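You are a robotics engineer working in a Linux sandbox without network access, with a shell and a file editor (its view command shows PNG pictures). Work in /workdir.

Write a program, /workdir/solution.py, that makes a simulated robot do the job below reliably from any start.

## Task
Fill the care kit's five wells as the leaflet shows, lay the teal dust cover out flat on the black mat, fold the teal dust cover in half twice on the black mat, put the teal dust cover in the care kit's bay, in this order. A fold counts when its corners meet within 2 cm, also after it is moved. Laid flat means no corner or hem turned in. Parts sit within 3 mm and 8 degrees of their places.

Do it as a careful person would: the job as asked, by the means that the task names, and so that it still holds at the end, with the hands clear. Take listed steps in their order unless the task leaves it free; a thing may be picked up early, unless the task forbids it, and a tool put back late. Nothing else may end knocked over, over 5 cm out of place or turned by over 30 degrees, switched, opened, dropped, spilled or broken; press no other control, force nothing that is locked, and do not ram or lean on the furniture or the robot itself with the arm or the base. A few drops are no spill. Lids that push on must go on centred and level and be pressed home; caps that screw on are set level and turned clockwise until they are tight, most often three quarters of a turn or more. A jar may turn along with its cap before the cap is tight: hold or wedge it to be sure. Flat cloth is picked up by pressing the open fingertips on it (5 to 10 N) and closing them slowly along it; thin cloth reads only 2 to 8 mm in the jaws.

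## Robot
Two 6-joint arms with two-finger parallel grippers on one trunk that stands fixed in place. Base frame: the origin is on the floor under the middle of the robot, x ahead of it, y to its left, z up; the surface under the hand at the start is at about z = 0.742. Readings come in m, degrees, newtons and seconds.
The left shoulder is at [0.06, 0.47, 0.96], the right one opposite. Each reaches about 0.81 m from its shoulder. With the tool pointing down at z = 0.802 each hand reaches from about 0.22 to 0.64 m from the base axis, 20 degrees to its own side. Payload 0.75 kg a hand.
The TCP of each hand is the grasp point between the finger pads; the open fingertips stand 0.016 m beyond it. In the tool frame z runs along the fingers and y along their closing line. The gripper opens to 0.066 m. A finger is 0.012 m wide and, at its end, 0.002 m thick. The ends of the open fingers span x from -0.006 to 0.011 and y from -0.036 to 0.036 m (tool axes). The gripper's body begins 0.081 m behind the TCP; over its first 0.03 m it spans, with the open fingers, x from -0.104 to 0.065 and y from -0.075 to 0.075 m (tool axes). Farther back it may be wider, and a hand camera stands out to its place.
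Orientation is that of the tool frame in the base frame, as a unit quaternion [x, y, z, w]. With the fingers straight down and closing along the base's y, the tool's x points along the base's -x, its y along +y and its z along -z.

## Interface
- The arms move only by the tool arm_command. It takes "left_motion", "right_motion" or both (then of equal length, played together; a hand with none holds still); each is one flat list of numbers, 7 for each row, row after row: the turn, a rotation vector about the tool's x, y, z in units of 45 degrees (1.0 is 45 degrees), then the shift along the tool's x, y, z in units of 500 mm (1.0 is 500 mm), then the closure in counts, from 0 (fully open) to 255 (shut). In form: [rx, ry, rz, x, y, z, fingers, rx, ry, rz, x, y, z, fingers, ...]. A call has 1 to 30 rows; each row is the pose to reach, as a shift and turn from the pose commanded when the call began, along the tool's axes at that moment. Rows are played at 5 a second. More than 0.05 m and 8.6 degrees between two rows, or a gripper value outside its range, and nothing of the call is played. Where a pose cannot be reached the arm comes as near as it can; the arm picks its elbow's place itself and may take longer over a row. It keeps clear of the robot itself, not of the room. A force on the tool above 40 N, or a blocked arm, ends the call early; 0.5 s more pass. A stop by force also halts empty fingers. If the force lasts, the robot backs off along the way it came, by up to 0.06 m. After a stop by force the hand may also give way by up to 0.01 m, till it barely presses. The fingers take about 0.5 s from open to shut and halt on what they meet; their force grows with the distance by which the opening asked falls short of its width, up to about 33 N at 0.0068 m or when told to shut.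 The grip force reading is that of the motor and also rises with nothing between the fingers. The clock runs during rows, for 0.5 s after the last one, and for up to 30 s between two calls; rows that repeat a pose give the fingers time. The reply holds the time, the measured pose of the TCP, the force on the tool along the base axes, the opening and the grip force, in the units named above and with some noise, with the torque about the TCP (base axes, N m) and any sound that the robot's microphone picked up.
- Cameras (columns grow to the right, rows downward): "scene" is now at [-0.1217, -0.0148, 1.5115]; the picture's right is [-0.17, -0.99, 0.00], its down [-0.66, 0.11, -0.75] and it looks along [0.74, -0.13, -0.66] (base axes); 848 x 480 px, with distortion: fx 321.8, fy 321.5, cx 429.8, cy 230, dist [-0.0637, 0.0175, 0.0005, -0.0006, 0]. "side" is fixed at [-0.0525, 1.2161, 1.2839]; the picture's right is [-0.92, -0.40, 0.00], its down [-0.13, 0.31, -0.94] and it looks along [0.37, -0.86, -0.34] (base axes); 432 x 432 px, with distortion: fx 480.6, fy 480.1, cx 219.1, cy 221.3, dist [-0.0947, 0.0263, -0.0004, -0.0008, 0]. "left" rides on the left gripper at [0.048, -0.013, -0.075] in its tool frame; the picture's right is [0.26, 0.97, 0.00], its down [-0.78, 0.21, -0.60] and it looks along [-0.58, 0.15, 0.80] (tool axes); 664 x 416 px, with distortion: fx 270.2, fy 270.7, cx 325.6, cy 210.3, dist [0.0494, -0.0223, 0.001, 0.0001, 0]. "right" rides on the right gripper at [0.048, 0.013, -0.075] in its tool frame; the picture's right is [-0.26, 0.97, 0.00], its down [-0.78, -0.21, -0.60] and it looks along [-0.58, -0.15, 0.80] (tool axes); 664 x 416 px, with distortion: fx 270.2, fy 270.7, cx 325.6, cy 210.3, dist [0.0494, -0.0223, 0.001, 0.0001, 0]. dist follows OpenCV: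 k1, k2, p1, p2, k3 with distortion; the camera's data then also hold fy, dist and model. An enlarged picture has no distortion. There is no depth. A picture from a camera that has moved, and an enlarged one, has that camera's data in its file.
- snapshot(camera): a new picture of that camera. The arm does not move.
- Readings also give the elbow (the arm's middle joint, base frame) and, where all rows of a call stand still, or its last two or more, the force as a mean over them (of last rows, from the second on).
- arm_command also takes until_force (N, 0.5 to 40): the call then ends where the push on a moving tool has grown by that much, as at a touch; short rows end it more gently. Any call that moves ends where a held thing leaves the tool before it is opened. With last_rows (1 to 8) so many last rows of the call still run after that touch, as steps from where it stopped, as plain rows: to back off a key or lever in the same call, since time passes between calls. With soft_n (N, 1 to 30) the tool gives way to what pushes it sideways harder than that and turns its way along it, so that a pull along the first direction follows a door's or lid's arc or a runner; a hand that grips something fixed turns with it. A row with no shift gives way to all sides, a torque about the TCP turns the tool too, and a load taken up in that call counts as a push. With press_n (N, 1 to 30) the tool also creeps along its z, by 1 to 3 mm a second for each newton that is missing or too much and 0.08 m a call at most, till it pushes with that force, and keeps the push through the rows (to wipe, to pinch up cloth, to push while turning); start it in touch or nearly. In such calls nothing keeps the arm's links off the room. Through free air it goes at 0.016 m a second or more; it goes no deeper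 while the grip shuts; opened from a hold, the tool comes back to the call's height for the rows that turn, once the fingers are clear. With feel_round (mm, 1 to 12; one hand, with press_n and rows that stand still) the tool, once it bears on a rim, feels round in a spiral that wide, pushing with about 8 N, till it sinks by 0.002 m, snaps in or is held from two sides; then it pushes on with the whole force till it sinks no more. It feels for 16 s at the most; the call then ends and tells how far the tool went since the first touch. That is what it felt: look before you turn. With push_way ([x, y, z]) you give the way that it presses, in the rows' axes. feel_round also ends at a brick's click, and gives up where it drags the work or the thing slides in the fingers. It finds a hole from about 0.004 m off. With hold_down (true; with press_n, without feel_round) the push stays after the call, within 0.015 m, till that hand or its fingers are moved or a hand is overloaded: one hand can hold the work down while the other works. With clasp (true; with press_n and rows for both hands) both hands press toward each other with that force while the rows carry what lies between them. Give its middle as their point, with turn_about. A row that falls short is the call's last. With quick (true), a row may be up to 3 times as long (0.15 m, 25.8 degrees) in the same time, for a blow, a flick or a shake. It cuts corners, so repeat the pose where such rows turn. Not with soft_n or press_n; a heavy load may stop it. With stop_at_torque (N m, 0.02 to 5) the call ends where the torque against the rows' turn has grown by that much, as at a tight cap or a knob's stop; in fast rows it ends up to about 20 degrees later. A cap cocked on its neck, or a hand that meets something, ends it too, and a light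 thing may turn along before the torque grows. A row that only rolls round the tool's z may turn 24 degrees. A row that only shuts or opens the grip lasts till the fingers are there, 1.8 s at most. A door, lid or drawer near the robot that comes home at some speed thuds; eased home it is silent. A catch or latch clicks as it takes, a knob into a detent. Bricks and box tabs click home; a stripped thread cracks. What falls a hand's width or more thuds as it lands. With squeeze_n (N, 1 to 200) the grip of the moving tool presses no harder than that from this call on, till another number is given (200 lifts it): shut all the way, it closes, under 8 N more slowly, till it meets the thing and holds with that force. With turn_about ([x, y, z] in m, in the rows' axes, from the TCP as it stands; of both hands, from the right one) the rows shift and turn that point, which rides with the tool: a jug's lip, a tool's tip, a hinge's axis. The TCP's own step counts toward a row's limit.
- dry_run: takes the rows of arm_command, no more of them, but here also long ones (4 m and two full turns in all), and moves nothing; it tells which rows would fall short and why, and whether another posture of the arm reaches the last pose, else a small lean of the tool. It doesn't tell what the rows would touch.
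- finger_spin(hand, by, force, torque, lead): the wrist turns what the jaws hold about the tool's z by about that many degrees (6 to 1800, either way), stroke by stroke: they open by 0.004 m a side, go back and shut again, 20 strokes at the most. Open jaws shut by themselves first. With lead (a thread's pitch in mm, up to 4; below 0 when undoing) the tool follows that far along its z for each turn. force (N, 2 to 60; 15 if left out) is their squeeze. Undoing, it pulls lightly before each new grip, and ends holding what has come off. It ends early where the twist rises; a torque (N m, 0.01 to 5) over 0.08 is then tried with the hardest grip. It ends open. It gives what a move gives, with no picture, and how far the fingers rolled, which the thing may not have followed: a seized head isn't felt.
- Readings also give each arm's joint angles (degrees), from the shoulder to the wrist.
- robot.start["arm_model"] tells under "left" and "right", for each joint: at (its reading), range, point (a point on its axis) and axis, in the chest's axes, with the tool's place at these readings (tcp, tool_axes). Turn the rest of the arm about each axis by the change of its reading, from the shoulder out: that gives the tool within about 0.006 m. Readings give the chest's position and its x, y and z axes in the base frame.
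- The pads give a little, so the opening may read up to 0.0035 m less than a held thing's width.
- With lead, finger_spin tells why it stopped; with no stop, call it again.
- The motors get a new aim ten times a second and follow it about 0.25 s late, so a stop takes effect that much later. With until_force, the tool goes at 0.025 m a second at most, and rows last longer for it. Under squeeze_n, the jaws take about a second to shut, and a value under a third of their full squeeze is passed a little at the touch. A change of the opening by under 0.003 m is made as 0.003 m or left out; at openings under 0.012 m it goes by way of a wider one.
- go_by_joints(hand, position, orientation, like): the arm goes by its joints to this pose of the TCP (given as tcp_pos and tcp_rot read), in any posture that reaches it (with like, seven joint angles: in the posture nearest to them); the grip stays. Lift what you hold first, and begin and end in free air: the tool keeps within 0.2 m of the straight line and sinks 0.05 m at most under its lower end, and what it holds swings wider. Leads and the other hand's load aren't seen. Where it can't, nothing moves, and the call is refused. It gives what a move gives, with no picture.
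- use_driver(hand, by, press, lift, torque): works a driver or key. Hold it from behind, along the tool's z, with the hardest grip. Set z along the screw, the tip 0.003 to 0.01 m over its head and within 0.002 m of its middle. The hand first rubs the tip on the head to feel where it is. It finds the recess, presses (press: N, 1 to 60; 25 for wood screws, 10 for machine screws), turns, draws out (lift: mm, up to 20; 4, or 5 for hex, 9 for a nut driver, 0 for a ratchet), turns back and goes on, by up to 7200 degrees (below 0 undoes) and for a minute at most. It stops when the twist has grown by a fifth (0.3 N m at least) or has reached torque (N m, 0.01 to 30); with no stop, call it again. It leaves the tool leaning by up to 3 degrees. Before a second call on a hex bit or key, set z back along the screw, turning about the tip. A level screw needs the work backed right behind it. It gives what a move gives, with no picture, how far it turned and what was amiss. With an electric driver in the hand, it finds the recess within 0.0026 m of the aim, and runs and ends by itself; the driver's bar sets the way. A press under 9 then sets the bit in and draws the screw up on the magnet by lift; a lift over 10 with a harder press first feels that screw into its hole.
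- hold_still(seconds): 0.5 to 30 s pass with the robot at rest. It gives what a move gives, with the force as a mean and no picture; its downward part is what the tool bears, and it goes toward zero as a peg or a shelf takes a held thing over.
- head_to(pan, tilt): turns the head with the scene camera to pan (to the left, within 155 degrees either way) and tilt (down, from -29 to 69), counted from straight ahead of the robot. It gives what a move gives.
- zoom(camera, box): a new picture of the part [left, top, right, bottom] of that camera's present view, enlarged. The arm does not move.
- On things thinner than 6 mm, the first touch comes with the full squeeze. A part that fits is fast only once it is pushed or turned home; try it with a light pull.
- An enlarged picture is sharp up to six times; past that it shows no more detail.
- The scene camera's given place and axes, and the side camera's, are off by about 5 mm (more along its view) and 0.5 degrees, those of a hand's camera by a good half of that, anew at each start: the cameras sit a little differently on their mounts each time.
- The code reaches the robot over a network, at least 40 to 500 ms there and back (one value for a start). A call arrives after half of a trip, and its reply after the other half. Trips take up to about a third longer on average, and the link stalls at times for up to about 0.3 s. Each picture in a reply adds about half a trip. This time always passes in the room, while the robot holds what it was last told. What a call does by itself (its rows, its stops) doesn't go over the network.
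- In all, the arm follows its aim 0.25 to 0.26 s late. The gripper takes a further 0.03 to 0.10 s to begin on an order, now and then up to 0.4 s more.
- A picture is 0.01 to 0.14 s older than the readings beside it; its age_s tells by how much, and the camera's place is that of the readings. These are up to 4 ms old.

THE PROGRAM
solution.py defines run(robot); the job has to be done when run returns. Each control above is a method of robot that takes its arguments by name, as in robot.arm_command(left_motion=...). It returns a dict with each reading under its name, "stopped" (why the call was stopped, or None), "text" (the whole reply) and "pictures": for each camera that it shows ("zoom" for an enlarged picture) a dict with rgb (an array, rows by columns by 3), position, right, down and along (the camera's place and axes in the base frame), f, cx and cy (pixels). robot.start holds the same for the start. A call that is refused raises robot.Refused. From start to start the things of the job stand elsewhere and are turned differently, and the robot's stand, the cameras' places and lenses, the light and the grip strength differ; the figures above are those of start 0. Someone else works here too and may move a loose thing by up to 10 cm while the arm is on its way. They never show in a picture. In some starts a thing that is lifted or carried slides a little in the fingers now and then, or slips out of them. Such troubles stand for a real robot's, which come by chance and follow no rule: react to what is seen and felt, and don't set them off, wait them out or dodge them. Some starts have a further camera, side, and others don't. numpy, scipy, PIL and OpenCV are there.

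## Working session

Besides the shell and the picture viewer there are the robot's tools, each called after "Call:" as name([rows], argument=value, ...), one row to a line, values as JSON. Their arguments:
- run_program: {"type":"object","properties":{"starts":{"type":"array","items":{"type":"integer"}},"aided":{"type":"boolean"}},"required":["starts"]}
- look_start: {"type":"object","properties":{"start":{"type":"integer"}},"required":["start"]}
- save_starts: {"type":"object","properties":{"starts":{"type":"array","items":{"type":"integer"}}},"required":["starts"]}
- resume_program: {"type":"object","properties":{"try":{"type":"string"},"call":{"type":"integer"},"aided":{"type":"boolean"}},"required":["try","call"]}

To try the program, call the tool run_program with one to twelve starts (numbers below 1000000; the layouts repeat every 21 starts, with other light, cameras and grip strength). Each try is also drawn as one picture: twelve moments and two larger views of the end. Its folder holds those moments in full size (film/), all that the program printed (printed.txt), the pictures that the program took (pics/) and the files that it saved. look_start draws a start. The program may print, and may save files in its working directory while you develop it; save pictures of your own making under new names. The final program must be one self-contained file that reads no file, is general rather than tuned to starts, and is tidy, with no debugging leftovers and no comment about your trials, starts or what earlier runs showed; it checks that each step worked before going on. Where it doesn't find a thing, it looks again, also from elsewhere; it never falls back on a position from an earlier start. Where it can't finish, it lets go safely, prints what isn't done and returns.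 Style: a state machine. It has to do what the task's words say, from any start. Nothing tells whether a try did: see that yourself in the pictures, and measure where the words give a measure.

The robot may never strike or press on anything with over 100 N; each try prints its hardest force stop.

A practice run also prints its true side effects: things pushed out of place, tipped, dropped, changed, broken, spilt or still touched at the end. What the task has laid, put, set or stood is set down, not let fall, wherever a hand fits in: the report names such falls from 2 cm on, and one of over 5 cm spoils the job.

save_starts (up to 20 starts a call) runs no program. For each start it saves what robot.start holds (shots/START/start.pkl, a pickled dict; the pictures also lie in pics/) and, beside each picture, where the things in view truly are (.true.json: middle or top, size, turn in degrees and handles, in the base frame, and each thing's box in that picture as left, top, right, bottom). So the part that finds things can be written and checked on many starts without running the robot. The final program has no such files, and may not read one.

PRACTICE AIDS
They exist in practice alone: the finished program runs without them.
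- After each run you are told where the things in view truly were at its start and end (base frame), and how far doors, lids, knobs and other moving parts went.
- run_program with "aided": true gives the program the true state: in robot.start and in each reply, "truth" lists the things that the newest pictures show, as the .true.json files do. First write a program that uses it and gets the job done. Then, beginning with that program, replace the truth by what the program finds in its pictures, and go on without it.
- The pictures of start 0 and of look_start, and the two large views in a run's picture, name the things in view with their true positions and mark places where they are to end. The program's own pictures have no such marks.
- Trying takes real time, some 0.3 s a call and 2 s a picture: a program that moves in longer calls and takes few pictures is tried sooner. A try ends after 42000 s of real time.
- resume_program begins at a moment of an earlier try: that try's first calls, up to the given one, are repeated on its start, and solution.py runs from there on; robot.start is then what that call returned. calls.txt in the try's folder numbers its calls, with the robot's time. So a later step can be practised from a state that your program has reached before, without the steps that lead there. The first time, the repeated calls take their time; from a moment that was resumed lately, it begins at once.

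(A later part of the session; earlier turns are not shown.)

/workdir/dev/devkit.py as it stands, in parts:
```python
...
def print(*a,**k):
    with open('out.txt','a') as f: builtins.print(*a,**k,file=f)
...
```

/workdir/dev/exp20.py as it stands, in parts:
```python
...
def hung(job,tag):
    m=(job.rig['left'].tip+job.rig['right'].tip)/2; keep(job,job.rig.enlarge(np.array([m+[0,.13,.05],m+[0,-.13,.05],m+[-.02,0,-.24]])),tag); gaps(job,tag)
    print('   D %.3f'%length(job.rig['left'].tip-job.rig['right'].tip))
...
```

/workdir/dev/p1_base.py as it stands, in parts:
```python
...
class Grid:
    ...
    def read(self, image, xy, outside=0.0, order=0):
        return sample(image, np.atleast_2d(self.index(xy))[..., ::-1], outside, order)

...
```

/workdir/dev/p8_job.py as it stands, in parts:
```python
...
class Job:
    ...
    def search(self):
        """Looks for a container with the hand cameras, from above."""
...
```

```bash
cd /workdir/dev; cat > e7.py <<'EOF'
import re,glob,numpy as np,ast
np.set_printoptions(precision=0,suppress=True,linewidth=200)
def C(l):
    m=re.search(r'(\[\[.*?\]\])',l); return np.array(ast.literal_eval(m.group(1))) if m else None
rows=[]
for fn in sorted(glob.glob('/workdir/runs/0[6-9]*/out.txt')):
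    L=open(fn).read().split('\n'); last=None;P=[];W=[];hung=None
    for i,l in enumerate(L):
        if l.startswith('SEE inspect'):
            c=C(l)
            if hung is not None and len(P)==2 and c is not None and last is not None:
                idx=[int(np.argmin(np.linalg.norm(last[:,:2]-p[0],axis=1))) for p in P]
                if sorted(idx) in([0,3],[1,2]):
                  nxt=[x for x in L[i+1:i+5] if x.startswith('== STATE') or x.startswith('== END')]
                  ok=nxt and ('smooth' in nxt[0])
                  for k,(p,j) in enumerate(zip(P,idx)):
                    hem=last[3-j,:2]-last[j,:2]; hem/=np.linalg.norm(hem); sh=last[j^1,:2]-last[j,:2]; n=np.array([-hem[1],hem[0]]); n*=np.sign(n@sh)
                    d=p[0]-last[j,:2]; jw=np.array([np.cos(np.radians(p[2]+90)),np.sin(np.radians(p[2]+90))]); ang=np.degrees(np.arctan2(jw@n,jw@hem))%180
                    rows.append((ang,f"{fn.split('/')[3]:12s} {'LR'[k]} j{j} ang {ang:4.0f} at ({d@hem*1e3:3.0f},{d@n*1e3:3.0f}) z0 {(last[j,2]-.742)*1e3:2.0f} w{p[1]*1e3:.0f} {p[3]} jaw {W[k]*1e3:.1f} | hung dz {(hung[j,2]-1)*1e3:3.0f} span {np.linalg.norm(hung[j]-hung[3-j])*1e3:.0f} | z {(c[j,2]-.742)*1e3:2.0f} short {np.linalg.norm(c[j]-c[j^1])*1e3:.0f} long {np.linalg.norm(c[j]-c[3-j])*1e3:.0f} {'FLAT' if ok else ''}"))
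            last=c;P=[];W=[];hung=None
        m=re.match(r'\s+PINCH (\w+) cost \S+ \[\s*(\S+)\s+(\S+)\s*\] w (\S+) az (\S+) tilt \S+ (\[.*\]|\(.*\))',l)
        if m: P.append((np.array([float(m.group(2)),float(m.group(3))]),float(m.group(4)),float(m.group(5)),m.group(6)))
        m=re.match(r'\s+lift off.* w (\S+)',l)
        if m: W.append(float(m.group(1)))
        if l.startswith('HUNG'): hung=C(l)
for a,r in sorted(rows): print(r)
EOF
python3 e7.py
```

```text
082_start20  R j0 ang    4 at (  2,-71) z0  1 w56 [0 1] jaw 2.4 | hung dz   5 span 421 | z  9 short 47 long 403 
082_start19  R j2 ang    4 at ( -2,135) z0  8 w64 [0 0] jaw 1.9 | hung dz -213 span 407 | z  1 short 284 long 407 
083_start0   L j3 ang   20 at (  7, 20) z0 21 w56 [1 0] jaw 2.1 | hung dz  30 span 401 | z 19 short 227 long 404 
082_start2   L j2 ang   22 at ( 15, 12) z0 16 w56 [1 0] jaw 2.2 | hung dz   8 span 393 | z 23 short 232 long 401 
083_start0   R j1 ang   23 at ( 20, 18) z0 17 w56 [0 1] jaw 2.3 | hung dz  21 span 401 | z 13 short 226 long 389 
064_start6   L j2 ang   41 at ( -2, 11) z0  3 w56 [1 0] jaw 4.3 | hung dz   2 span 360 | z  4 short 312 long 416 
064_start1   R j1 ang   45 at ( 16,-19) z0 13 w56 [0 1] jaw 1.7 | hung dz  25 span 415 | z 13 short 314 long 416 FLAT
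083_start8   L j3 ang   47 at ( 20, -7) z0  1 w56 [1 0] jaw 2.5 | hung dz   8 span 409 | z 11 short 313 long 418 
083_start8   R j1 ang   52 at ( 18, 25) z0 14 w56 [1 0] jaw 1.9 | hung dz  23 span 383 | z 27 short 214 long 384 
082_start1   R j1 ang   53 at ( 19, -8) z0  4 w56 [0 1] jaw 2.2 | hung dz   4 span 427 | z  1 short 292 long 418 FLAT
083_start0   R j1 ang   62 at ( 21, 17) z0 16 w56 [1 0] jaw 2.1 | hung dz  15 span 406 | z 19 short 294 long 399 
083_start8   L j1 ang   65 at ( 72,-92) z0 16 w56 [1 0] jaw 8.4 | hung dz -68 span 305 | z -1 short 280 long 334 
082_start2   L j3 ang   68 at ( 14,  8) z0 17 w56 [0 1] jaw 3.0 | hung dz  -2 span 423 | z  3 short 251 long 422 
082_start19  L j3 ang   70 at ( 12, -3) z0  1 w60 [0 0] jaw 1.9 | hung dz   3 span 435 | z  8 short 294 long 416 
082_start12  L j1 ang   71 at ( 35, -7) z0 13 w64 [0 0] jaw 1.9 | hung dz  40 span 428 | z  2 short 315 long 428 FLAT
082_start13  L j3 ang   78 at ( 11,-10) z0 10 w56 [0 0] jaw 1.8 | hung dz   9 span 439 | z 17 short 298 long 427 FLAT
064_start8   L j2 ang   82 at ( -2,-22) z0  7 w51 [0 0] jaw 1.9 | hung dz   6 span 436 | z 20 short 302 long 423 FLAT
083_start9   L j2 ang   84 at ( 31, -3) z0  4 w50 [0 0] jaw 1.8 | hung dz  15 span 433 | z 13 short 283 long 426 
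083_start7   R j3 ang   86 at (  3, -6) z0 12 w56 [0 0] jaw 1.8 | hung dz  19 span 415 | z 21 short 302 long 409 
082_start19  L j1 ang   91 at ( 16, -1) z0  2 w61 [0 0] jaw 1.1 | hung dz   0 span 407 | z 17 short 280 long 407 
082_start20  R j2 ang   94 at (  1, -7) z0 12 w49 [0 0] jaw 1.8 | hung dz  15 span 429 | z 12 short 308 long 421 FLAT
083_start0   R j0 ang   94 at ( 19, 17) z0  6 w56 [1 0] jaw 2.1 | hung dz  19 span 401 | z 27 short 263 long 404 
064_start3   R j3 ang   95 at (  8,-10) z0 20 w50 [0 0] jaw 1.8 | hung dz  17 span 426 | z  7 short 315 long 409 
082_start3   R j3 ang   96 at (  6, -9) z0 22 w45 [0 0] jaw 1.6 | hung dz  16 span 419 | z 12 short 314 long 413 
083_start8   L j3 ang   98 at (  8, 11) z0 18 w56 [0 0] jaw 1.9 | hung dz  17 span 423 | z 26 short 274 long 402 
082_start2   R j1 ang   98 at (  1,-22) z0 10 w61 [0 0] jaw 0.5 | hung dz   7 span 429 | z  1 short 311 long 421 
083_start0   L j3 ang   99 at (  8, -9) z0 17 w55 [0 0] jaw 1.9 | hung dz  28 span 415 | z 31 short 246 long 394 
083_start8   L j3 ang  102 at (  5,-15) z0 11 w54 [0 0] jaw 1.2 | hung dz   7 span 430 | z 29 short 289 long 414 
083_start14  L j1 ang  113 at ( 22,  3) z0  1 w64 [0 0] jaw 1.1 | hung dz   1 span 422 | z 19 short 292 long 421 FLAT
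064_start1   L j3 ang  113 at ( 15, -8) z0  8 w50 [0 0] jaw 1.9 | hung dz  -9 span 424 | z 10 short 282 long 403 
064_start5   R j3 ang  114 at (  5,-22) z0 24 w58 [0 0] jaw 1.4 | hung dz  17 span 398 | z 15 short 316 long 408 
083_start14  R j3 ang  116 at ( -2,-16) z0  1 w56 [0 0] jaw 0.9 | hung dz   5 span 400 | z 24 short 312 long 409 
083_start5   L j1 ang  118 at ( 22,-14) z0 12 w64 [0 0] jaw 1.8 | hung dz  12 span 433 | z 11 short 312 long 421 FLAT
082_start2   L j2 ang  120 at (  3, 13) z0  1 w56 [0 0] jaw 2.0 | hung dz   3 span 429 | z 12 short 297 long 421 
083_start8   R j2 ang  120 at (130, 59) z0  5 w56 [1 0] jaw 2.5 | hung dz -137 span 305 | z  1 short 215 long 334 
082_start19  R j0 ang  120 at ( 10, 12) z0  1 w64 [0 0] jaw 1.9 | hung dz   9 span 435 | z 17 short 266 long 416 
082_start19  L j2 ang  121 at (  7, 18) z0  7 w56 [0 0] jaw 2.2 | hung dz   0 span 415 | z 22 short 276 long 411 
083_start8   L j3 ang  122 at ( -9, -9) z0  1 w56 [0 0] jaw 1.9 | hung dz  -6 span 405 | z  5 short 182 long 406 
083_start16  L j0 ang  122 at ( 24, 18) z0 14 w56 [0 0] jaw 1.9 | hung dz  15 span 426 | z  5 short 308 long 420 
083_start10  L j1 ang  123 at ( -4,-22) z0  0 w56 [0 0] jaw 1.4 | hung dz   0 span 412 | z 11 short 238 long 396 
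083_start16  L j1 ang  123 at ( 22,-31) z0 22 w64 [0 0] jaw 2.4 | hung dz   3 span 422 | z 18 short 263 long 417 
083_start14  L j0 ang  124 at ( 21, 14) z0  9 w64 [0 0] jaw 2.0 | hung dz  18 span 400 | z 15 short 191 long 409 
064_start1   R j0 ang  124 at ( 18,  9) z0  1 w64 [0 0] jaw 1.0 | hung dz   0 span 424 | z 16 short 304 long 403 
082_start2   R j0 ang  125 at ( 14,  7) z0  2 w64 [0 0] jaw 1.8 | hung dz  -1 span 427 | z 10 short 313 long 421 
082_start20  L j1 ang  126 at ( 24, 12) z0  1 w64 [0 0] jaw 1.1 | hung dz   1 span 429 | z 18 short 303 long 421 FLAT
083_start10  R j2 ang  126 at ( 17,  9) z0  1 w64 [0 0] jaw 1.0 | hung dz  11 span 412 | z  4 short 316 long 396 
083_start16  L j3 ang  126 at ( 15,  5) z0  1 w56 [0 0] jaw 1.6 | hung dz  12 span 416 | z  9 short 313 long 419 
082_start6   R j1 ang  127 at ( 18, -2) z0 12 w64 [0 0] jaw 2.3 | hung dz  22 span 411 | z 12 short 302 long 423 FLAT
064_start4   R j2 ang  127 at (  8, 13) z0  3 w64 [0 0] jaw 1.6 | hung dz   3 span 434 | z 15 short 304 long 420 FLAT
083_start8   R j0 ang  127 at ( 21,  9) z0  5 w56 [1 0] jaw 1.9 | hung dz   0 span 405 | z 13 short 266 long 406 
083_start0   L j2 ang  127 at (  8, 10) z0  3 w64 [0 0] jaw 1.3 | hung dz   3 span 406 | z 13 short 299 long 399 
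083_start9   R j0 ang  127 at (  6,  9) z0  1 w56 [0 0] jaw 1.8 | hung dz   0 span 431 | z 34 short 253 long 411 
082_start2   R j0 ang  128 at ( 12,  8) z0  1 w64 [0 0] jaw 1.8 | hung dz   2 span 423 | z 14 short 254 long 422 
083_start14  R j2 ang  128 at (  7,  4) z0  1 w64 [0 0] jaw 1.3 | hung dz  11 span 422 | z 13 short 307 long 421 FLAT
083_start7   L j1 ang  128 at ( 25, 16) z0  3 w64 [0 0] jaw 1.2 | hung dz  -2 span 426 | z 16 short 302 long 406 FLAT
082_start2   R j1 ang  128 at ( 15,  5) z0  7 w56 [0 0] jaw 0.8 | hung dz  14 span 393 | z 21 short 261 long 401 
082_start13  R j0 ang  128 at ( 16, 12) z0  1 w64 [0 0] jaw 1.8 | hung dz   9 span 439 | z  6 short 305 long 427 FLAT
083_start8   R j0 ang  128 at ( 14, 13) z0  1 w64 [0 0] jaw 1.2 | hung dz   3 span 423 | z 16 short 243 long 402 
064_start9   L j2 ang  129 at ( 23, 10) z0 13 w61 [0 0] jaw 1.8 | hung dz  20 span 432 | z 15 short 307 long 417 FLAT
082_start3   L j1 ang  129 at ( 15, 11) z0  1 w64 [0 0] jaw 1.6 | hung dz  -1 span 427 | z 21 short 304 long 419 FLAT
083_start8   L j2 ang  129 at ( -2, 13) z0  2 w64 [0 0] jaw 2.5 | hung dz   2 span 383 | z  5 short 213 long 384 
083_start9   L j2 ang  129 at ( 16,  6) z0  3 w64 [0 0] jaw 1.4 | hung dz   4 span 432 | z 25 short 295 long 421 FLAT
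083_start0   L j2 ang  129 at (  9,  9) z0  3 w64 [0 0] jaw 1.7 | hung dz  17 span 401 | z 13 short 300 long 389 
064_start5   L j1 ang  129 at ( 14, 12) z0 -1 w64 [0 0] jaw 1.8 | hung dz  -3 span 431 | z 23 short 285 long 414 FLAT
083_start9   R j1 ang  130 at (  4, 16) z0  8 w56 [0 1] jaw 1.8 | hung dz -15 span 433 | z 12 short 226 long 426 
064_start4   R j3 ang  130 at (  7, 18) z0  1 w56 [0 0] jaw 2.2 | hung dz  -7 span 427 | z 26 short 309 long 401 
082_start20  L j3 ang  130 at ( 11, 24) z0  1 w56 [0 0] jaw 2.4 | hung dz   1 span 421 | z 34 short 275 long 403 
082_start3   R j2 ang  130 at ( 12, 11) z0  4 w64 [0 0] jaw 1.6 | hung dz   7 span 427 | z 11 short 312 long 419 FLAT
082_start3   L j0 ang  130 at ( 13, 12) z0  4 w64 [0 0] jaw 2.3 | hung dz  19 span 419 | z 16 short 290 long 413 
064_start5   R j2 ang  131 at ( 14, 13) z0  5 w64 [0 0] jaw 1.8 | hung dz   5 span 431 | z 12 short 311 long 414 FLAT
083_start5   R j2 ang  131 at ( 14, 10) z0  1 w64 [0 0] jaw 1.0 | hung dz   6 span 433 | z 15 short 300 long 421 FLAT
064_start6   L j3 ang  131 at ( 23,  9) z0  4 w64 [0 0] jaw 1.2 | hung dz  20 span 421 | z 15 short 311 long 424 FLAT
083_start8   R j0 ang  131 at ( 45,102) z0  1 w56 [0 0] jaw 1.5 | hung dz -238 span 409 | z  1 short 297 long 418 
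083_start9   R j1 ang  131 at (  7,  8) z0  7 w64 [0 0] jaw 1.4 | hung dz  -4 span 432 | z 22 short 310 long 421 FLAT
083_start0   R j0 ang  131 at ( 17,  9) z0  2 w64 [0 0] jaw 2.5 | hung dz  15 span 415 | z 20 short 243 long 394 
083_start15  L j0 ang  131 at ( 20, 13) z0  4 w56 [0 0] jaw 2.6 | hung dz  10 span 364 | z 14 short 277 long 372 
083_start16  R j2 ang  131 at ( 11,  9) z0  1 w64 [0 0] jaw 1.6 | hung dz   0 span 430 | z 17 short 306 long 423 FLAT
083_start4   L j0 ang  131 at ( 17, 12) z0  1 w64 [0 0] jaw 1.1 | hung dz  13 span 421 | z  6 short 316 long 403 FLAT
064_start8   R j1 ang  131 at ( 14, 15) z0  1 w64 [0 0] jaw 1.5 | hung dz   1 span 436 | z 13 short 306 long 423 FLAT
083_start16  L j1 ang  132 at ( 16, 12) z0 -1 w64 [0 0] jaw 1.4 | hung dz   0 span 430 | z 17 short 298 long 423 FLAT
083_start9   L j3 ang  132 at ( 20,  0) z0  1 w56 [0 0] jaw 1.1 | hung dz   0 span 431 | z 20 short 306 long 411 
083_start7   R j2 ang  132 at (  3, 12) z0  1 w64 [0 0] jaw 1.6 | hung dz  13 span 426 | z 33 short 287 long 406 FLAT
064_start3   R j2 ang  132 at ( 13, 10) z0  3 w64 [0 0] jaw 1.4 | hung dz   7 span 426 | z 20 short 307 long 422 FLAT
082_start19  R j1 ang  132 at ( 20,  0) z0  1 w56 [1 0] jaw 1.9 | hung dz  26 span 415 | z  9 short 312 long 411 
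064_start4   L j1 ang  132 at ( 16, 13) z0  1 w64 [0 0] jaw 1.6 | hung dz   3 span 434 | z 25 short 295 long 420 FLAT
064_start9   R j1 ang  132 at (  5, 10) z0  1 w64 [0 0] jaw 1.1 | hung dz  12 span 432 | z  1 short 317 long 417 FLAT
064_start6   R j0 ang  133 at (  3,  2) z0  1 w64 [0 0] jaw 1.3 | hung dz  -1 span 421 | z 16 short 301 long 424 FLAT
083_start16  R j3 ang  134 at ( 10,  9) z0  1 w64 [0 0] jaw 0.8 | hung dz  10 span 426 | z 18 short 304 long 420 
083_start4   L j1 ang  134 at ( 16, 20) z0 12 w63 [0 0] jaw 1.1 | hung dz   2 span 418 | z  3 short 255 long 414 
082_start12  R j2 ang  134 at (  7, 10) z0  1 w64 [0 0] jaw 1.9 | hung dz   8 span 428 | z  3 short 312 long 428 FLAT
064_start1   L j2 ang  134 at ( 11, 17) z0  3 w64 [0 0] jaw 1.7 | hung dz  17 span 415 | z 25 short 296 long 416 FLAT
083_start16  R j2 ang  134 at (  9, 11) z0  1 w64 [0 0] jaw 2.2 | hung dz  -1 span 422 | z  8 short 255 long 417 
064_start6   R j1 ang  134 at ( -1,  7) z0  1 w64 [0 0] jaw 1.7 | hung dz   1 span 360 | z 24 short 296 long 416 
083_start4   R j2 ang  134 at ( 13, 13) z0 10 w56 [1 0] jaw 2.7 | hung dz  23 span 418 | z 27 short 293 long 414 
083_start8   R j0 ang  134 at ( 14, 15) z0  1 w64 [0 0] jaw 1.9 | hung dz  12 span 430 | z  8 short 308 long 414 
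083_start4   R j3 ang  135 at (  9, 16) z0  1 w64 [0 0] jaw 1.4 | hung dz  -1 span 421 | z 23 short 289 long 403 FLAT
064_start3   L j1 ang  135 at ( 16,  8) z0 -1 w56 [0 0] jaw 1.4 | hung dz  25 span 426 | z 19 short 308 long 422 FLAT
064_start4   L j0 ang  135 at ( 24, 11) z0 -1 w64 [0 0] jaw 1.9 | hung dz  17 span 427 | z  1 short 313 long 401 
064_start3   L j0 ang  138 at ( 11, 11) z0  1 w64 [0 0] jaw 2.3 | hung dz   9 span 426 | z 12 short 309 long 409 
082_start1   L j2 ang  139 at ( 11, 15) z0  1 w64 [0 0] jaw 1.9 | hung dz   1 span 427 | z 27 short 294 long 418 FLAT
082_start6   L j2 ang  140 at ( 16,  2) z0  1 w64 [0 0] jaw 1.6 | hung dz  17 span 411 | z  6 short 309 long 423 FLAT
064_start5   L j0 ang  143 at (  3, 21) z0  8 w56 [0 0] jaw 2.1 | hung dz  13 span 398 | z  5 short 310 long 408 
083_start7   L j0 ang  153 at ( 18, 11) z0  5 w64 [0 0] jaw 2.3 | hung dz  13 span 415 | z  3 short 313 long 409 
082_start2   L j3 ang  154 at (  9,  7) z0  1 w56 [0 0] jaw 1.8 | hung dz  13 span 427 | z 29 short 268 long 421 
083_start16  R j0 ang  157 at (-40,-148) z0  1 w57 [0 0] jaw 8.6 | hung dz -227 span 416 | z  8 short 297 long 419 
083_start15  R j3 ang  171 at ( 29, -2) z0 17 w56 [0 1] jaw 4.4 | hung dz   1 span 364 | z  3 short 252 long 372 
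```

```bash
cd /workdir/dev; cat p4_plan.py | sed -n 1,140p; grep -n "def attitude" -A12 p*.py; cat mock39.py dry.py
```

```text
# ---------------------------------------------------------------- keeping clear of things

def box_points(low, high, step=0.025):
    """Points on the faces of a box."""
    axes = [np.linspace(a, b, max(2, round((b - a) / step) + 1)) for a, b in zip(low, high)]
    points = np.stack(np.meshgrid(*axes), -1).reshape(-1, 3)
    return points[(np.isclose(points, low) | np.isclose(points, high)).any(1)]


HAND_BOXES = np.array([[[-0.104, -0.075, -0.13], [0.065, 0.075, -0.081]],  # gripper body
                       [[0.034, -0.028, -0.09], [0.063, 0.028, -0.06]],  # hand camera
                       [[-0.04, -0.04, -0.24], [0.04, 0.04, -0.13]]])  # wrist
BODY_POINTS = np.vstack([box_points(*box) for box in HAND_BOXES])


def finger_points(opening):
    depth = np.array([0.0, 0.008, 0.018, 0.03, 0.045, 0.06, 0.08])
    return np.vstack([np.c_[TIP[0] + sx * (0.006 + 0.2 * depth),
                            sy * (opening / 2 + outer * (0.003 + 0.4 * depth)), TIP[2] - depth]
                      for sx in (-1, 0, 1) for sy in (-1, 1) for outer in (0, 1)])


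class Block:
    """Something that stands on the table: a rounded rectangle in plan, up to a height."""

    def __init__(self, centre, top, radius=0.0, half=(0.0, 0.0), turn=0.0):
        self.centre, self.top, self.radius, self.half = np.array(centre[:2], float), top, radius, np.array(half, float)
        self.axes = np.array([way(turn), way(turn + 90)])

    def aside(self, xy):
        """Distance in plan."""
        return length(np.maximum(abs((xy[..., :2] - self.centre) @ self.axes.T) - self.half, 0)) - self.radius

    def gap(self, points):
        aside, above = self.aside(points), points[..., 2] - self.top
        return np.hypot(np.maximum(aside, 0), np.maximum(above, 0)) + np.minimum(np.maximum(aside, above), 0)


class Heap(Block):
    """Crumpled cloth, within its silhouette."""

    def __init__(self, outline):
        super().__init__(outline.centre, MAT_Z + 0.075)
        self.outline = outline

    def aside(self, xy):
        return np.maximum(-self.outline.inside(xy), length(xy[..., :2] - self.centre) - 0.25)


def least_gap(blocks, points):
    return min((float(block.gap(points).min()) for block in blocks), default=1.0)


def hand_gap(pose, opening, blocks):
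    """The least distance from the hand to the blocks, and from all of it but the fingers to the mat."""
    body = pose[0] + BODY_POINTS @ pose[1].T
    fingers = pose[0] + finger_points(opening) @ pose[1].T
    return min(body[:, 2].min() - MAT_Z, least_gap(blocks, np.vstack([body, fingers])))


def forearm_gap(arm, q, blocks):
    points = arm.true_chain(q)[2]
    line = np.linspace(points[2], points[4], 8)
    return min(line[:, 2].min() - MAT_Z, least_gap(blocks, line)) - 0.045


def between_hands(first, second, opening=0.03):
    """The least distance between two hands."""
    if length(first[0] - second[0]) > 0.55:
        return 0.1
    gaps = []
    for one, two in ((first, second), (second, first)):
        local = (one[0] + np.vstack([BODY_POINTS, finger_points(opening)]) @ one[1].T - two[0]) @ two[1]
        for low, high in HAND_BOXES:
            gaps.append(length(np.maximum(np.maximum(low - local, local - high), 0)).min())
    return min(min(gaps), length(first[0] - second[0]) - opening - 0.02)


def leaned(arm, tip, axes, stretch=0.575):
    """The pose with the fingers' ends at tip, its axes swung away from the shoulder just enough to reach there."""
    pivot = at(-normal_of(way(arm.bearing(tip))), 0.0)
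    poses = [tip_pose(tip, rot(pivot * math.radians(swing)) @ axes) for swing in range(0, 112, 2)]
    stretches = np.array([arm.stretch(*pose) for pose in poses])
    return poses[int(np.argmax(stretches <= max(stretch, stretches.min())))]


def lifted(arm, pose, z):
    """The pose, raised to at least this height of the fingers' ends."""
    tip = pose[0] + pose[1] @ TIP
    return leaned(arm, at(tip, z), pose[1], max(0.585, arm.stretch(*pose))) if tip[2] < z else pose


def route(rig, goals, blocks, floors, load=None):
    """Postures that take hands up, across at the lowest clear one of these heights, and down to their goal poses.

    load holds the points, in the tool's frame, of what a hand carries.
    """
    best = None
    for floor in floors:
        try:
            rise = rig.trace({name: [lifted(rig[name], rig[name].pose, floor)] for name in goals}, 0.2, 38)
            above = {name: rig[name].posture(*lifted(rig[name], goal, floor)) for name, goal in goals.items()}
            if any(q is None for q in above.values()):
                continue
            descent = rig.trace({name: [goal] for name, goal in goals.items()}, 0.18, 38, above)
        except Trouble:
            continue
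        rows = 1 + int(max(np.max(abs(above[name] - rise[name][-1]) / np.radians([4.5, 5, 7, 8, 8, 8])) for name in goals))
        across = {name: np.linspace(rise[name][-1], above[name], rows + 1) for name in goals}
        gap = 1.0
        for k in range(rows + 1):
            poses = {name: rig[name].true_chain(across[name][k] if name in goals else rig[name].q)[:2] for name in HANDS}
            gap = min([gap, between_hands(*poses.values())] + [hand_gap(poses[name], 0.05, blocks) for name in goals])
            for name in goals if load is not None else ():
                points = poses[name][0] + load @ poses[name][1].T
                gap = min(gap, least_gap(blocks, points), points[:, 2].min() - MAT_Z)
        if best is None or gap > best[0]:
            best = gap, {name: rise[name][:-1] + list(across[name]) + descent[name][1:] for name in goals}
        if gap > 0.018:
            break
    if best is None or best[0] < 0.005:
        raise Trouble("there is no clear way for the hand")
    return best[1]


def travel(rig, goals, blocks, opening=None, floor=0.9):
    """Takes empty hands up, across and down to their goal poses."""
    for name in goals:
        arm = rig[name]
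        if arm.adrift:
            rig.move({name: [lifted(arm, arm.pose, floor)]})
            rig.jump(name, arm.q)
    postures = route(rig, goals, blocks, (floor, floor + 0.07, floor + 0.15))
    if not rig.follow(postures, opening):
        raise Trouble(f"the hand was stopped on its way: {rig.stopped}")
    rig.arrive(postures)

p1_base.py:78:def attitude(azimuth, tilt=0.0, bank=0.0):
p1_base.py-79-    """Tool axes: fingers down, swung by tilt toward the azimuth and by bank to its left; jaws close across it."""
p1_base.py-80-    a, t, b = np.radians([azimuth, tilt, bank])
p1_base.py-81-    return rot([0, 0, a]) @ rot([b, 0, 0]) @ rot([0, -t, 0]) @ np.diag([-1.0, 1.0, -1.0])
p1_base.py-82-
p1_base.py-83-
p1_base.py-84-class Camera:
p1_base.py-85-    """One picture, with its lens and pose."""
p1_base.py-86-
p1_base.py-87-    def __init__(self, picture):
p1_base.py-88-        self.rgb = picture["rgb"]
p1_base.py-89-        self.pos = np.array(picture["position"], float)
p1_base.py-90-        u, _, v = np.linalg.svd(np.array([picture["right"], picture["down"], picture["along"]], float).T)
from mock import *
G=off.__dict__
Rig.enlarge=lambda *a:None; Rig.look=lambda *a:None; Rig.allows=lambda s,n,p: heading(s[n].true_chain(p[-1])[1][:,2])*SIDE[n]<float(sys.argv[2])
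Job.see_corner=lambda self,near,*a: near+(.006*self.out if a[1]=='top' else 0); Job.see_kit=lambda s:None
DECK=Block((0,0),.895,half=(.157,.8))
for c in eval(sys.argv[1]):
    m,job=make(0,c); print('=====',c); y=c-.015*np.sign(c)+.005
    job.cloth=find_cloth(top_camera(rect(.315,.615,y-.22,y+.22),c)); state='fold_once'
    def see(tag):
        t,e,n=job.tail,job.along,job.out; return find_cloth(top_camera(np.array([t,t-.22*e,t-.22*e-.15*n,t-.15*n]),c))
    job.see_cloth=see
    while state:
        try:
            k0=len(m.trace); s0=state; state=getattr(job,state)()
            T=m.trace[k0:] or [m.q]; P=[{h:m.A[h].chain(r[h])[:2] for h in HANDS} for r in T]
            g=min(hand_gap(p[h],.03,job.blocks[1:]) for p in P for h in HANDS); B=[between_hands(*p.values(),0.) for p in P]; b=min(B)
            d=min((least_gap([DECK],p[h][0]+np.vstack([BODY_POINTS,finger_points(.02)])@p[h][1].T),h,i) for i,p in enumerate(P) for h in HANDS)
            print('  ',s0,'t%.0f gap %.0f between %.0f at %d/%d deck %.3f %s %d'%(m.t,g*1e3,b*1e3,np.argmin(B),len(B),*d),*['%s dq4 %.2f q5 %.2f q6 %.2f q4 %.2f lean %.0f'%(h,abs(np.diff([r[h][3] for r in T])).max(),min(abs(r[h][4]) for r in T),max(abs(r[h][5]) for r in T),max(abs(r[h][3]) for r in T),np.degrees(np.arccos(-max(p[h][1][2,2] for p in P)))) for h in HANDS])
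        except Exception: traceback.print_exc(limit=-4); break
# dry.py RUN CALL [logrun tag]: plays solution.py's run() on a kinematic stand-in from a checkpoint; pictures come from a log
import sys,pickle,numpy as np,builtins,os,re
os.makedirs('/tmp/dry',exist_ok=True); os.chdir('/tmp/dry')
G={'__name__':'sol'}; exec(compile(open('/workdir/solution.py').read(),'solution.py','exec'),G); globals().update({k:v for k,v in G.items() if k not in('print',) and not k.startswith('__')})
src=open('/workdir/dev/mock.py').read(); exec(src[src.index('class Mock'):src.index('def top_camera')])
run_,call=sys.argv[1:3]; d=pickle.load(open(f'/workdir/runs/{run_}/ckpt_{call}.pkl','rb')); job=G['loads'](d['blob']); job.kw=d['kw']
m=Mock(int(run_.split('start')[1])%21); m.held=float(os.environ.get('HELD',.0035)); job.rig.robot=m; m.truth=None; m.last={h+'_torque':[0,0,0] for h in HANDS}
for h in HANDS: m.A[h]=job.rig[h]; m.q[h]=job.rig[h].q.copy(); m.aim[h]=job.rig[h].aim.copy()
sys.path.insert(0,'/workdir/dev'); import view
pics=[e for a in sys.argv[3:] for e in view.load(a.split(':')[0]) if re.search(a.split(':')[1],'%s#%d'%(e['tag'],e['n']))]
def cam_of(e):
    c=G['Camera'].__new__(G['Camera']); c.__dict__.update(e); return c
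def enlarge(*a,**k): return cam_of(pics.pop(0) if len(pics)>1 else pics[0])
job.rig.enlarge=enlarge; job.rig.look=lambda n:cam_of(pics[0])
G['quick_setup']=lambda r:(m,job,job.rig); G['print']=builtins.print; G['keep']=lambda j,c,*a,**k:c; G['corners_txt']=lambda s:''; G['ckpt']=lambda *a,**k:None; G['status']=lambda *a,**k:None; G['variant']=lambda t:int(os.environ.get('VAR',0))
G['own']=lambda s:np.array(eval(os.environ.get('OWN','np.zeros((4,3))')))
G['gaps']=G['side_pic']=G['wide']=G['peek']=G['shot']=lambda *a,**k:None
G['run'](m)
g=min([hand_gap(job.rig[h].true_chain(r[h])[:2],.03,job.blocks[1:]) for r in m.trace[::2] for h in HANDS]+[1]); b=min([between_hands(*[job.rig[h].true_chain(r[h])[:2] for h in HANDS]) for r in m.trace[::2]]+[1])
print('sim t %.0f calls %d gap %.0f between %.0f minq5 %.2f'%(m.t,m.n,g*1e3,b*1e3,min(abs(r[h][4]) for r in m.trace for h in HANDS)))
print({h:np.degrees(m.q[h]).round() for h in HANDS},{h:m.A[h].pose for h in HANDS})
```

```bash
cd /workdir/dev; cat p2_arm.py
```

```text
# ---------------------------------------------------------------- arms

JOINTS = [0, 1, 3, 4, 5, 6]
WRIST_BACK = 0.2  # from the TCP back to the wrist
ELBOW_STRAIGHT = math.radians(11)


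class Arm:
    """Kinematics of one arm, as its motors read it and as it truly stands.

    The fit holds: six joint offsets, a turn and a shift of the arm's foot, a turn and a shift of the
    hand camera on its mount, and the flex of elbow and wrist under the arm's weight.
    """

    FIT_MEAN = np.r_[np.zeros(18), -0.001, -0.002]
    FIT_SPREAD = np.r_[[0.02, 0.01, 0.01, 0.06, 0.02, 0.02], [0.008] * 3, [0.008] * 3, [0.004] * 3, [0.002] * 3,
                       0.0005, 0.001]

    def __init__(self, name, start):
        model, chest = start["arm_model"][name], np.array(start["chest position"], float)
        frame = np.array(start["chest axes"], float).T
        self.name = name
        self.zero = np.radians(np.array(model["at"], float)[JOINTS])
        self.limits = np.radians(np.array(model["range"], float)[JOINTS])
        self.points = np.array(model["point"], float)[JOINTS] @ frame.T + chest
        self.axes = unit(np.array(model["axis"], float)[JOINTS]) @ frame.T
        self.tcp = frame @ model["tcp"] + chest
        self.tool = Rotation.from_matrix(frame @ np.array(model["tool_axes"], float).T).as_matrix()
        self.shoulder = self.points[1]
        self.fit = self.FIT_MEAN.copy()
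        self.grip = 0.0
        self.read(start)
        self.aim, self.adrift = self.q.copy(), True

    def read(self, reply):
        rough = np.radians(np.array(reply[self.name + "_joint angles"], float)[JOINTS])
        self.read_pos = np.array(reply[self.name + "_tcp_pos"], float)
        pos, axes, points, ways = self.chain(rough)
        shift = self.jacobian(pos, points, ways)[:3]
        self.q = rough + shift.T @ np.linalg.solve(shift @ shift.T + 1e-3 * np.eye(3), self.read_pos - pos)
        self.read_axes = self.chain(self.q)[1]
        self.opening = reply[self.name + "_width"]
        self.force = np.array(reply[self.name + "_wrist_force"], float)

    def chain(self, q):
        """Tool pose, joint places and joint axes for the joint angles q."""
        turn, shift = np.eye(3), np.zeros(3)
        points, ways = np.empty((6, 3)), np.empty((6, 3))
        for j in range(6):
            points[j], ways[j] = turn @ self.points[j] + shift, turn @ self.axes[j]
            turn = turn @ rot(self.axes[j] * (q[j] - self.zero[j]))
            shift = points[j] - turn @ self.points[j]
        return turn @ self.tcp + shift, turn @ self.tool, points, ways

    @staticmethod
    def jacobian(pos, points, ways):
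        return np.vstack([cross(ways, pos - points).T, ways.T])

    @staticmethod
    def load(pos, points, ways):
        """Rough torque of the arm's own weight on each joint."""
        middles = np.array([points[1] + points[2], points[2] + points[4], points[4] + pos]) / 2
        carried = np.array([[1, 1, 1], [1, 1, 1], [0, 1, 1], [0, 0, 1], [0, 0, 1], [0, 0, 1]]) * [7.8, 7.8, 8.8]
        lever = carried @ middles - carried.sum(1)[:, None] * points
        return lever[:, 0] * ways[:, 1] - lever[:, 1] * ways[:, 0]

    def true_chain(self, q, fit=None):
        fit = self.fit if fit is None else fit
        pos, _, points, ways = self.chain(q)
        flex = self.load(pos, points, ways) * [0, 0, fit[18], 0, fit[19], 0]
        pos, axes, points, ways = self.chain(q + fit[:6] + flex)
        turn = rot(fit[6:9])
        shift = self.shoulder + fit[9:12] - turn @ self.shoulder
        return turn @ pos + shift, turn @ axes, points @ turn.T + shift, ways @ turn.T

    @property
    def pose(self):
        return self.true_chain(self.q)[:2]

    @property
    def tip(self):
        pos, axes = self.pose
        return pos + axes @ TIP

    def camera_pose(self, q, mount, fit=None):
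        """True pose of the hand camera, whose stated place in the tool frame is mount."""
        fit = self.fit if fit is None else fit
        pos, axes = self.true_chain(q, fit)[:2]
        return axes @ rot(fit[12:15]) @ mount[0], pos + axes @ (mount[1] + fit[15:18])

    def solve(self, pos, axes, q):
        """Joint readings, near q, at which the tool truly has this pose; None where it is out of reach."""
        q = np.array(q, float)
        for _ in range(25):
            now, now_axes, points, ways = self.true_chain(q)
            error = np.r_[pos - now, cv2.Rodrigues(axes @ now_axes.T)[0].ravel()]
            if abs(error).max() < 5e-5:
                free = (q > self.limits[:, 0] + 0.05).all() and (q < self.limits[:, 1] - 0.05).all()
                return q if free and q[2] > ELBOW_STRAIGHT + 0.15 else None
            jac = self.jacobian(now, points, ways)
            step = np.linalg.solve(jac.T @ jac + 1e-6 * np.eye(6), jac.T @ error)
            q += step * min(1.0, 0.4 / abs(step).max())
        return None

    def stretch(self, pos, axes):
        """Distance from the shoulder to the wrist, with a surcharge for a low wrist; beyond 0.59 it is out of reach."""
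        wrist = pos - WRIST_BACK * axes[:, 2] - self.shoulder
        return length(wrist) + 0.27 * max(-wrist[2], 0.0)

    def bearing(self, pos):
        return heading(np.asarray(pos)[:2] - self.shoulder[:2])

    def guess(self, pos, axes):
        """Joint angles near the pose, with the elbow up and the forearm not rolled."""
        side, wrist = SIDE[self.name], pos - WRIST_BACK * axes[:, 2] - self.shoulder
        bearing = heading(wrist)
        half = math.acos(min(length(wrist) / 0.606, 0.99))
        rise = math.atan2(wrist[2], length(wrist[:2]))
        lift, bend = math.pi / 2 - rise - half - ELBOW_STRAIGHT, 2 * half + ELBOW_STRAIGHT
        tilt = math.atan2(axes[:2, 2] @ way(bearing), -axes[2, 2])
        roll = wrap(heading(axes[:2, 1]) - 90 - bearing)
        return np.array([-side * math.radians(bearing), lift, bend, 0.0, math.pi - lift - bend - tilt,
                         side * math.radians(roll)])

    def posture(self, pos, axes):
        """Joint readings for the pose, or None."""
        if not 0.2 < self.stretch(pos, axes) < 0.6:
            return None
        return self.solve(pos, axes, self.guess(pos, axes))

    def play(self, q):
        """How far each joint sags beyond its aim, and how far friction lets it trail."""
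        pos, _, points, ways = self.chain(q)
        load = self.load(pos, points, ways)
        sag = np.array([0, 0.18 * load[1], 0.1 * load[2], 0, 0, 0])
        trail = np.array([0.16, 0.35 + 0.1 * abs(load[1]), 0.45, 0.22, 0.25, 0.25])
        return np.radians(sag), np.radians(trail)


def tip_pose(tip, axes):
    """The tool pose that puts the fingers' ends at tip."""
    return np.asarray(tip, float) - axes @ TIP, axes


def blend(start, goal, share):
    """The pose part of the way between two poses."""
    return start[0] + (goal[0] - start[0]) * share, start[1] @ rot(rotvec(start[1].T @ goal[1]) * share)


def counts(opening):
    return float(np.clip(255 * (1 - opening / FULL_OPENING), 0, 255))


class Rig:
    """The robot's controls, in true coordinates and with the joints' sag and friction made up for."""

    def __init__(self, robot):
        self.robot = robot
        self.arms = {name: Arm(name, robot.start) for name in HANDS}
        self.stopped = None
        self.head_turn, self.head_shift = np.eye(3), np.zeros(3)
        self.head = None

    def __getitem__(self, name):
        return self.arms[name]

    def note(self, reply):
        for arm in self.arms.values():
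            arm.read(reply)
        self.stopped = reply["stopped"] or ("out of reach" if "out of reach" in reply.get("text", "") else None)
        return reply

    def wait(self, seconds):
        self.note(self.robot.hold_still(seconds=seconds))

    def jump(self, name, q):
        """Goes to a posture by the joints, in free air; after it the arm's aim is known exactly."""
        arm = self[name]
        aim = q - arm.play(q)[0]
        pos, axes = arm.chain(aim)[:2]
        like = np.insert(np.degrees(aim), 2, 0.0)
        self.note(self.robot.go_by_joints(hand=name, position=pos.tolist(), like=like.tolist(),
                                          orientation=Rotation.from_matrix(axes).as_quat().tolist()))
        arm.aim, arm.adrift = aim, False

    def arrive(self, postures):
        """Checks, in free air, that the hands have come to the ends of these tracks, and sets them right if not."""
        for name, track in postures.items():
            arm, limit = self[name], self[name].play(track[-1])[1] + 0.028
            if (abs(arm.q - track[-1]) > limit).any():
                hook("astray", self, name, track[-1])
                self.jump(name, track[-1])
                if (abs(arm.q - track[-1]) > 1.5 * limit).any():
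                    raise Trouble(f"the {name} hand is held up on its way")

    def motion(self, name, rows):
        """Rows of joint aims and a grip, in the form that the robot takes."""
        origin, frame = self[name].chain(self[name].aim)[:2]
        poses = [self[name].chain(row)[:2] for row in rows]
        return np.ravel([np.r_[np.degrees(rotvec(frame.T @ axes)) / 45, (pos - origin) @ frame / 0.5, row[6]]
                         for (pos, axes), row in zip(poses, rows)]).tolist()

    def allows(self, name, postures):
        """True unless the robot would hold the arm back on this track, for the sake of its own body."""
        rows = self.aims(name, postures)
        rows = rows[::-math.ceil(len(rows) / 30)][::-1]
        return "fall short" not in self.robot.dry_run(**{name + "_motion": self.motion(name, rows)})["text"]

    def send(self, tracks, **options):
        """Plays rows of joint aims and a grip, one list for each hand. False if the robot stopped early."""
        rows = {name: [np.r_[self[name].aim, self[name].grip]] for name in tracks}
        for k in range(len(next(iter(tracks.values())))):
            parts = 1
            for name, track in tracks.items():
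                before, after = self[name].chain(rows[name][-1]), self[name].chain(track[k])
                turn = math.degrees(length(rotvec(before[1].T @ after[1])))
                parts = max(parts, math.ceil(length(after[0] - before[0]) / 0.048), math.ceil(turn / 8.3))
            for name, track in tracks.items():
                rows[name] += list(np.linspace(rows[name][-1], track[k], parts + 1)[1:])
        total = len(next(iter(rows.values()))) - 1
        size = math.ceil(total / math.ceil(total / 30))
        for first in range(1, total + 1, size):
            motions = {name + "_motion": self.motion(name, track[first:first + size]) for name, track in rows.items()}
            self.note(self.robot.arm_command(**motions, **options))
            for name, track in rows.items():
                arm, last = self[name], track[first:first + size][-1]
                arm.aim, arm.grip = last[:6], last[6]
                if self.stopped:
                    arm.aim, arm.adrift = arm.q - arm.play(arm.q)[0], True
            if self.stopped:
                return False
        return True

    def trace(self, paths, speed, spin, begin=None):
        """Joint readings, row by row, that take each hand along its path of poses; the hands keep in step."""
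        postures = {name: [begin[name] if begin else self[name].q] for name in paths}
        now = {name: self[name].true_chain(postures[name][0])[:2] for name in paths}
        legs = len(next(iter(paths.values())))
        spans = []
        for leg in range(legs):
            span = 1e-6
            for name, path in paths.items():
                start, goal = path[leg - 1] if leg else now[name], path[leg]
                span = max(span, length(goal[0] - start[0]) / speed,
                           math.degrees(length(rotvec(start[1].T @ goal[1]))) / spin)
            spans.append(span)
        times = np.r_[0, np.cumsum(spans)]
        for moment in np.linspace(0, times[-1], max(1, math.ceil(times[-1] / 0.2)) + 1)[1:]:
            leg = min(int(np.searchsorted(times, moment)) - 1, legs - 1)
            for name, path in paths.items():
                pose = blend(path[leg - 1] if leg else now[name], path[leg], (moment - times[leg]) / spans[leg])
                q = self[name].solve(*pose, postures[name][-1])
                if q is None:
                    raise Trouble(f"the {name} hand cannot reach {np.round(pose[0], 3)}")
                postures[name].append(q)
        return postures

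    def aims(self, name, postures, opening=None):
        """Rows that lead each joint by as much as it will trail."""
        arm, rows = self[name], []
        grips = np.linspace(arm.grip, arm.grip if opening is None else counts(opening), len(postures))[1:]
        for before, q, closure in zip(postures, postures[1:], grips):
            sag, trail = arm.play(q)
            rows.append(np.r_[q - sag + trail * np.clip((q - before) / 0.0008, -1, 1), closure])
        return rows

    def move(self, paths, speed=0.18, spin=36.0, opening=None, **options):
        """Takes hands along straight legs through the given true poses. False if the robot stopped early."""
        return self.follow(self.trace(paths, speed, spin), opening, **options)

    def follow(self, postures, opening=None, **options):
        openings = opening if isinstance(opening, dict) else dict.fromkeys(postures, opening)
        return self.send({name: self.aims(name, track, openings[name]) for name, track in postures.items()}, **options)

    def creep(self, name, goal, rows=1):
        """Rows to a near goal that lead each joint by as much as it trails now, if it goes on the same way."""
        arm = self[name]
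        q = arm.solve(*goal, arm.q)
        if q is None:
            raise Trouble(f"the {name} hand cannot reach {np.round(goal[0], 3)}")
        sag, trail = arm.play(arm.q)
        error = q - arm.q
        lead = (arm.aim + sag - arm.q) * np.sign(error)
        lead = np.where(lead > 0.5 * trail, np.minimum(lead, 2 * trail), 0.85 * trail) * np.sign(error)
        return [np.r_[np.where(abs(error) > 0.0006, step - arm.play(step)[0] + lead, arm.aim), arm.grip]
                for step in np.linspace(arm.q, q, rows + 1)[1:]]

    def settle(self, goals, within=0.0008, tries=4):
        """Works off what is left between the hands and their goals, in free air."""
        for _ in range(tries):
            tracks = {name: self.creep(name, (pos, axes)) for name, (pos, axes) in goals.items()
                      if length(self[name].pose[0] - pos) > within or length(rotvec(self[name].pose[1].T @ axes)) > 0.012}
            if not tracks or not self.send(tracks):
                return

    def jaws(self, names, opening, rows=1, **options):
        """Changes the opening over so many rows while the arms hold their aims."""
        tracks = {name: [np.r_[self[name].aim, closure]
                         for closure in np.linspace(self[name].grip, counts(opening), rows + 1)[1:]] for name in names}
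        return self.send(tracks, **options)

    def turn_head(self, pan, tilt):
        self.note(self.robot.head_to(pan=pan, tilt=tilt))
        self.wait(0.5)

    def _true_camera(self, name, picture):
        camera = Camera(picture)
        if name == "scene":
            return camera.placed(camera.axes @ self.head_turn, camera.pos + camera.axes @ self.head_shift)
        arm = self[name]
        camera.mount = arm.read_axes.T @ camera.axes, (camera.pos - arm.read_pos) @ arm.read_axes
        camera.q, camera.opening = arm.q, arm.opening
        camera.axes, camera.pos = arm.camera_pose(arm.q, camera.mount)
        return camera

    def look(self, name):
        camera = self._true_camera(name, self.robot.snapshot(camera=name)["pictures"][name])
        if name == "scene":
            self.head = camera
        return camera

    def enlarge(self, points, margin=6):
        """An enlarged picture from the head camera that holds all these points."""
        pixels = self.head.pixel(points)
        low = np.clip(pixels.min(0) - margin, 0, self.head.size - 21)
        high = np.clip(pixels.max(0) + margin, low + 20, self.head.size - 1)
        reply = self.robot.zoom(camera="scene", box=[int(v) for v in (*low, *high)])
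        return self._true_camera("scene", reply["pictures"]["zoom"])
```

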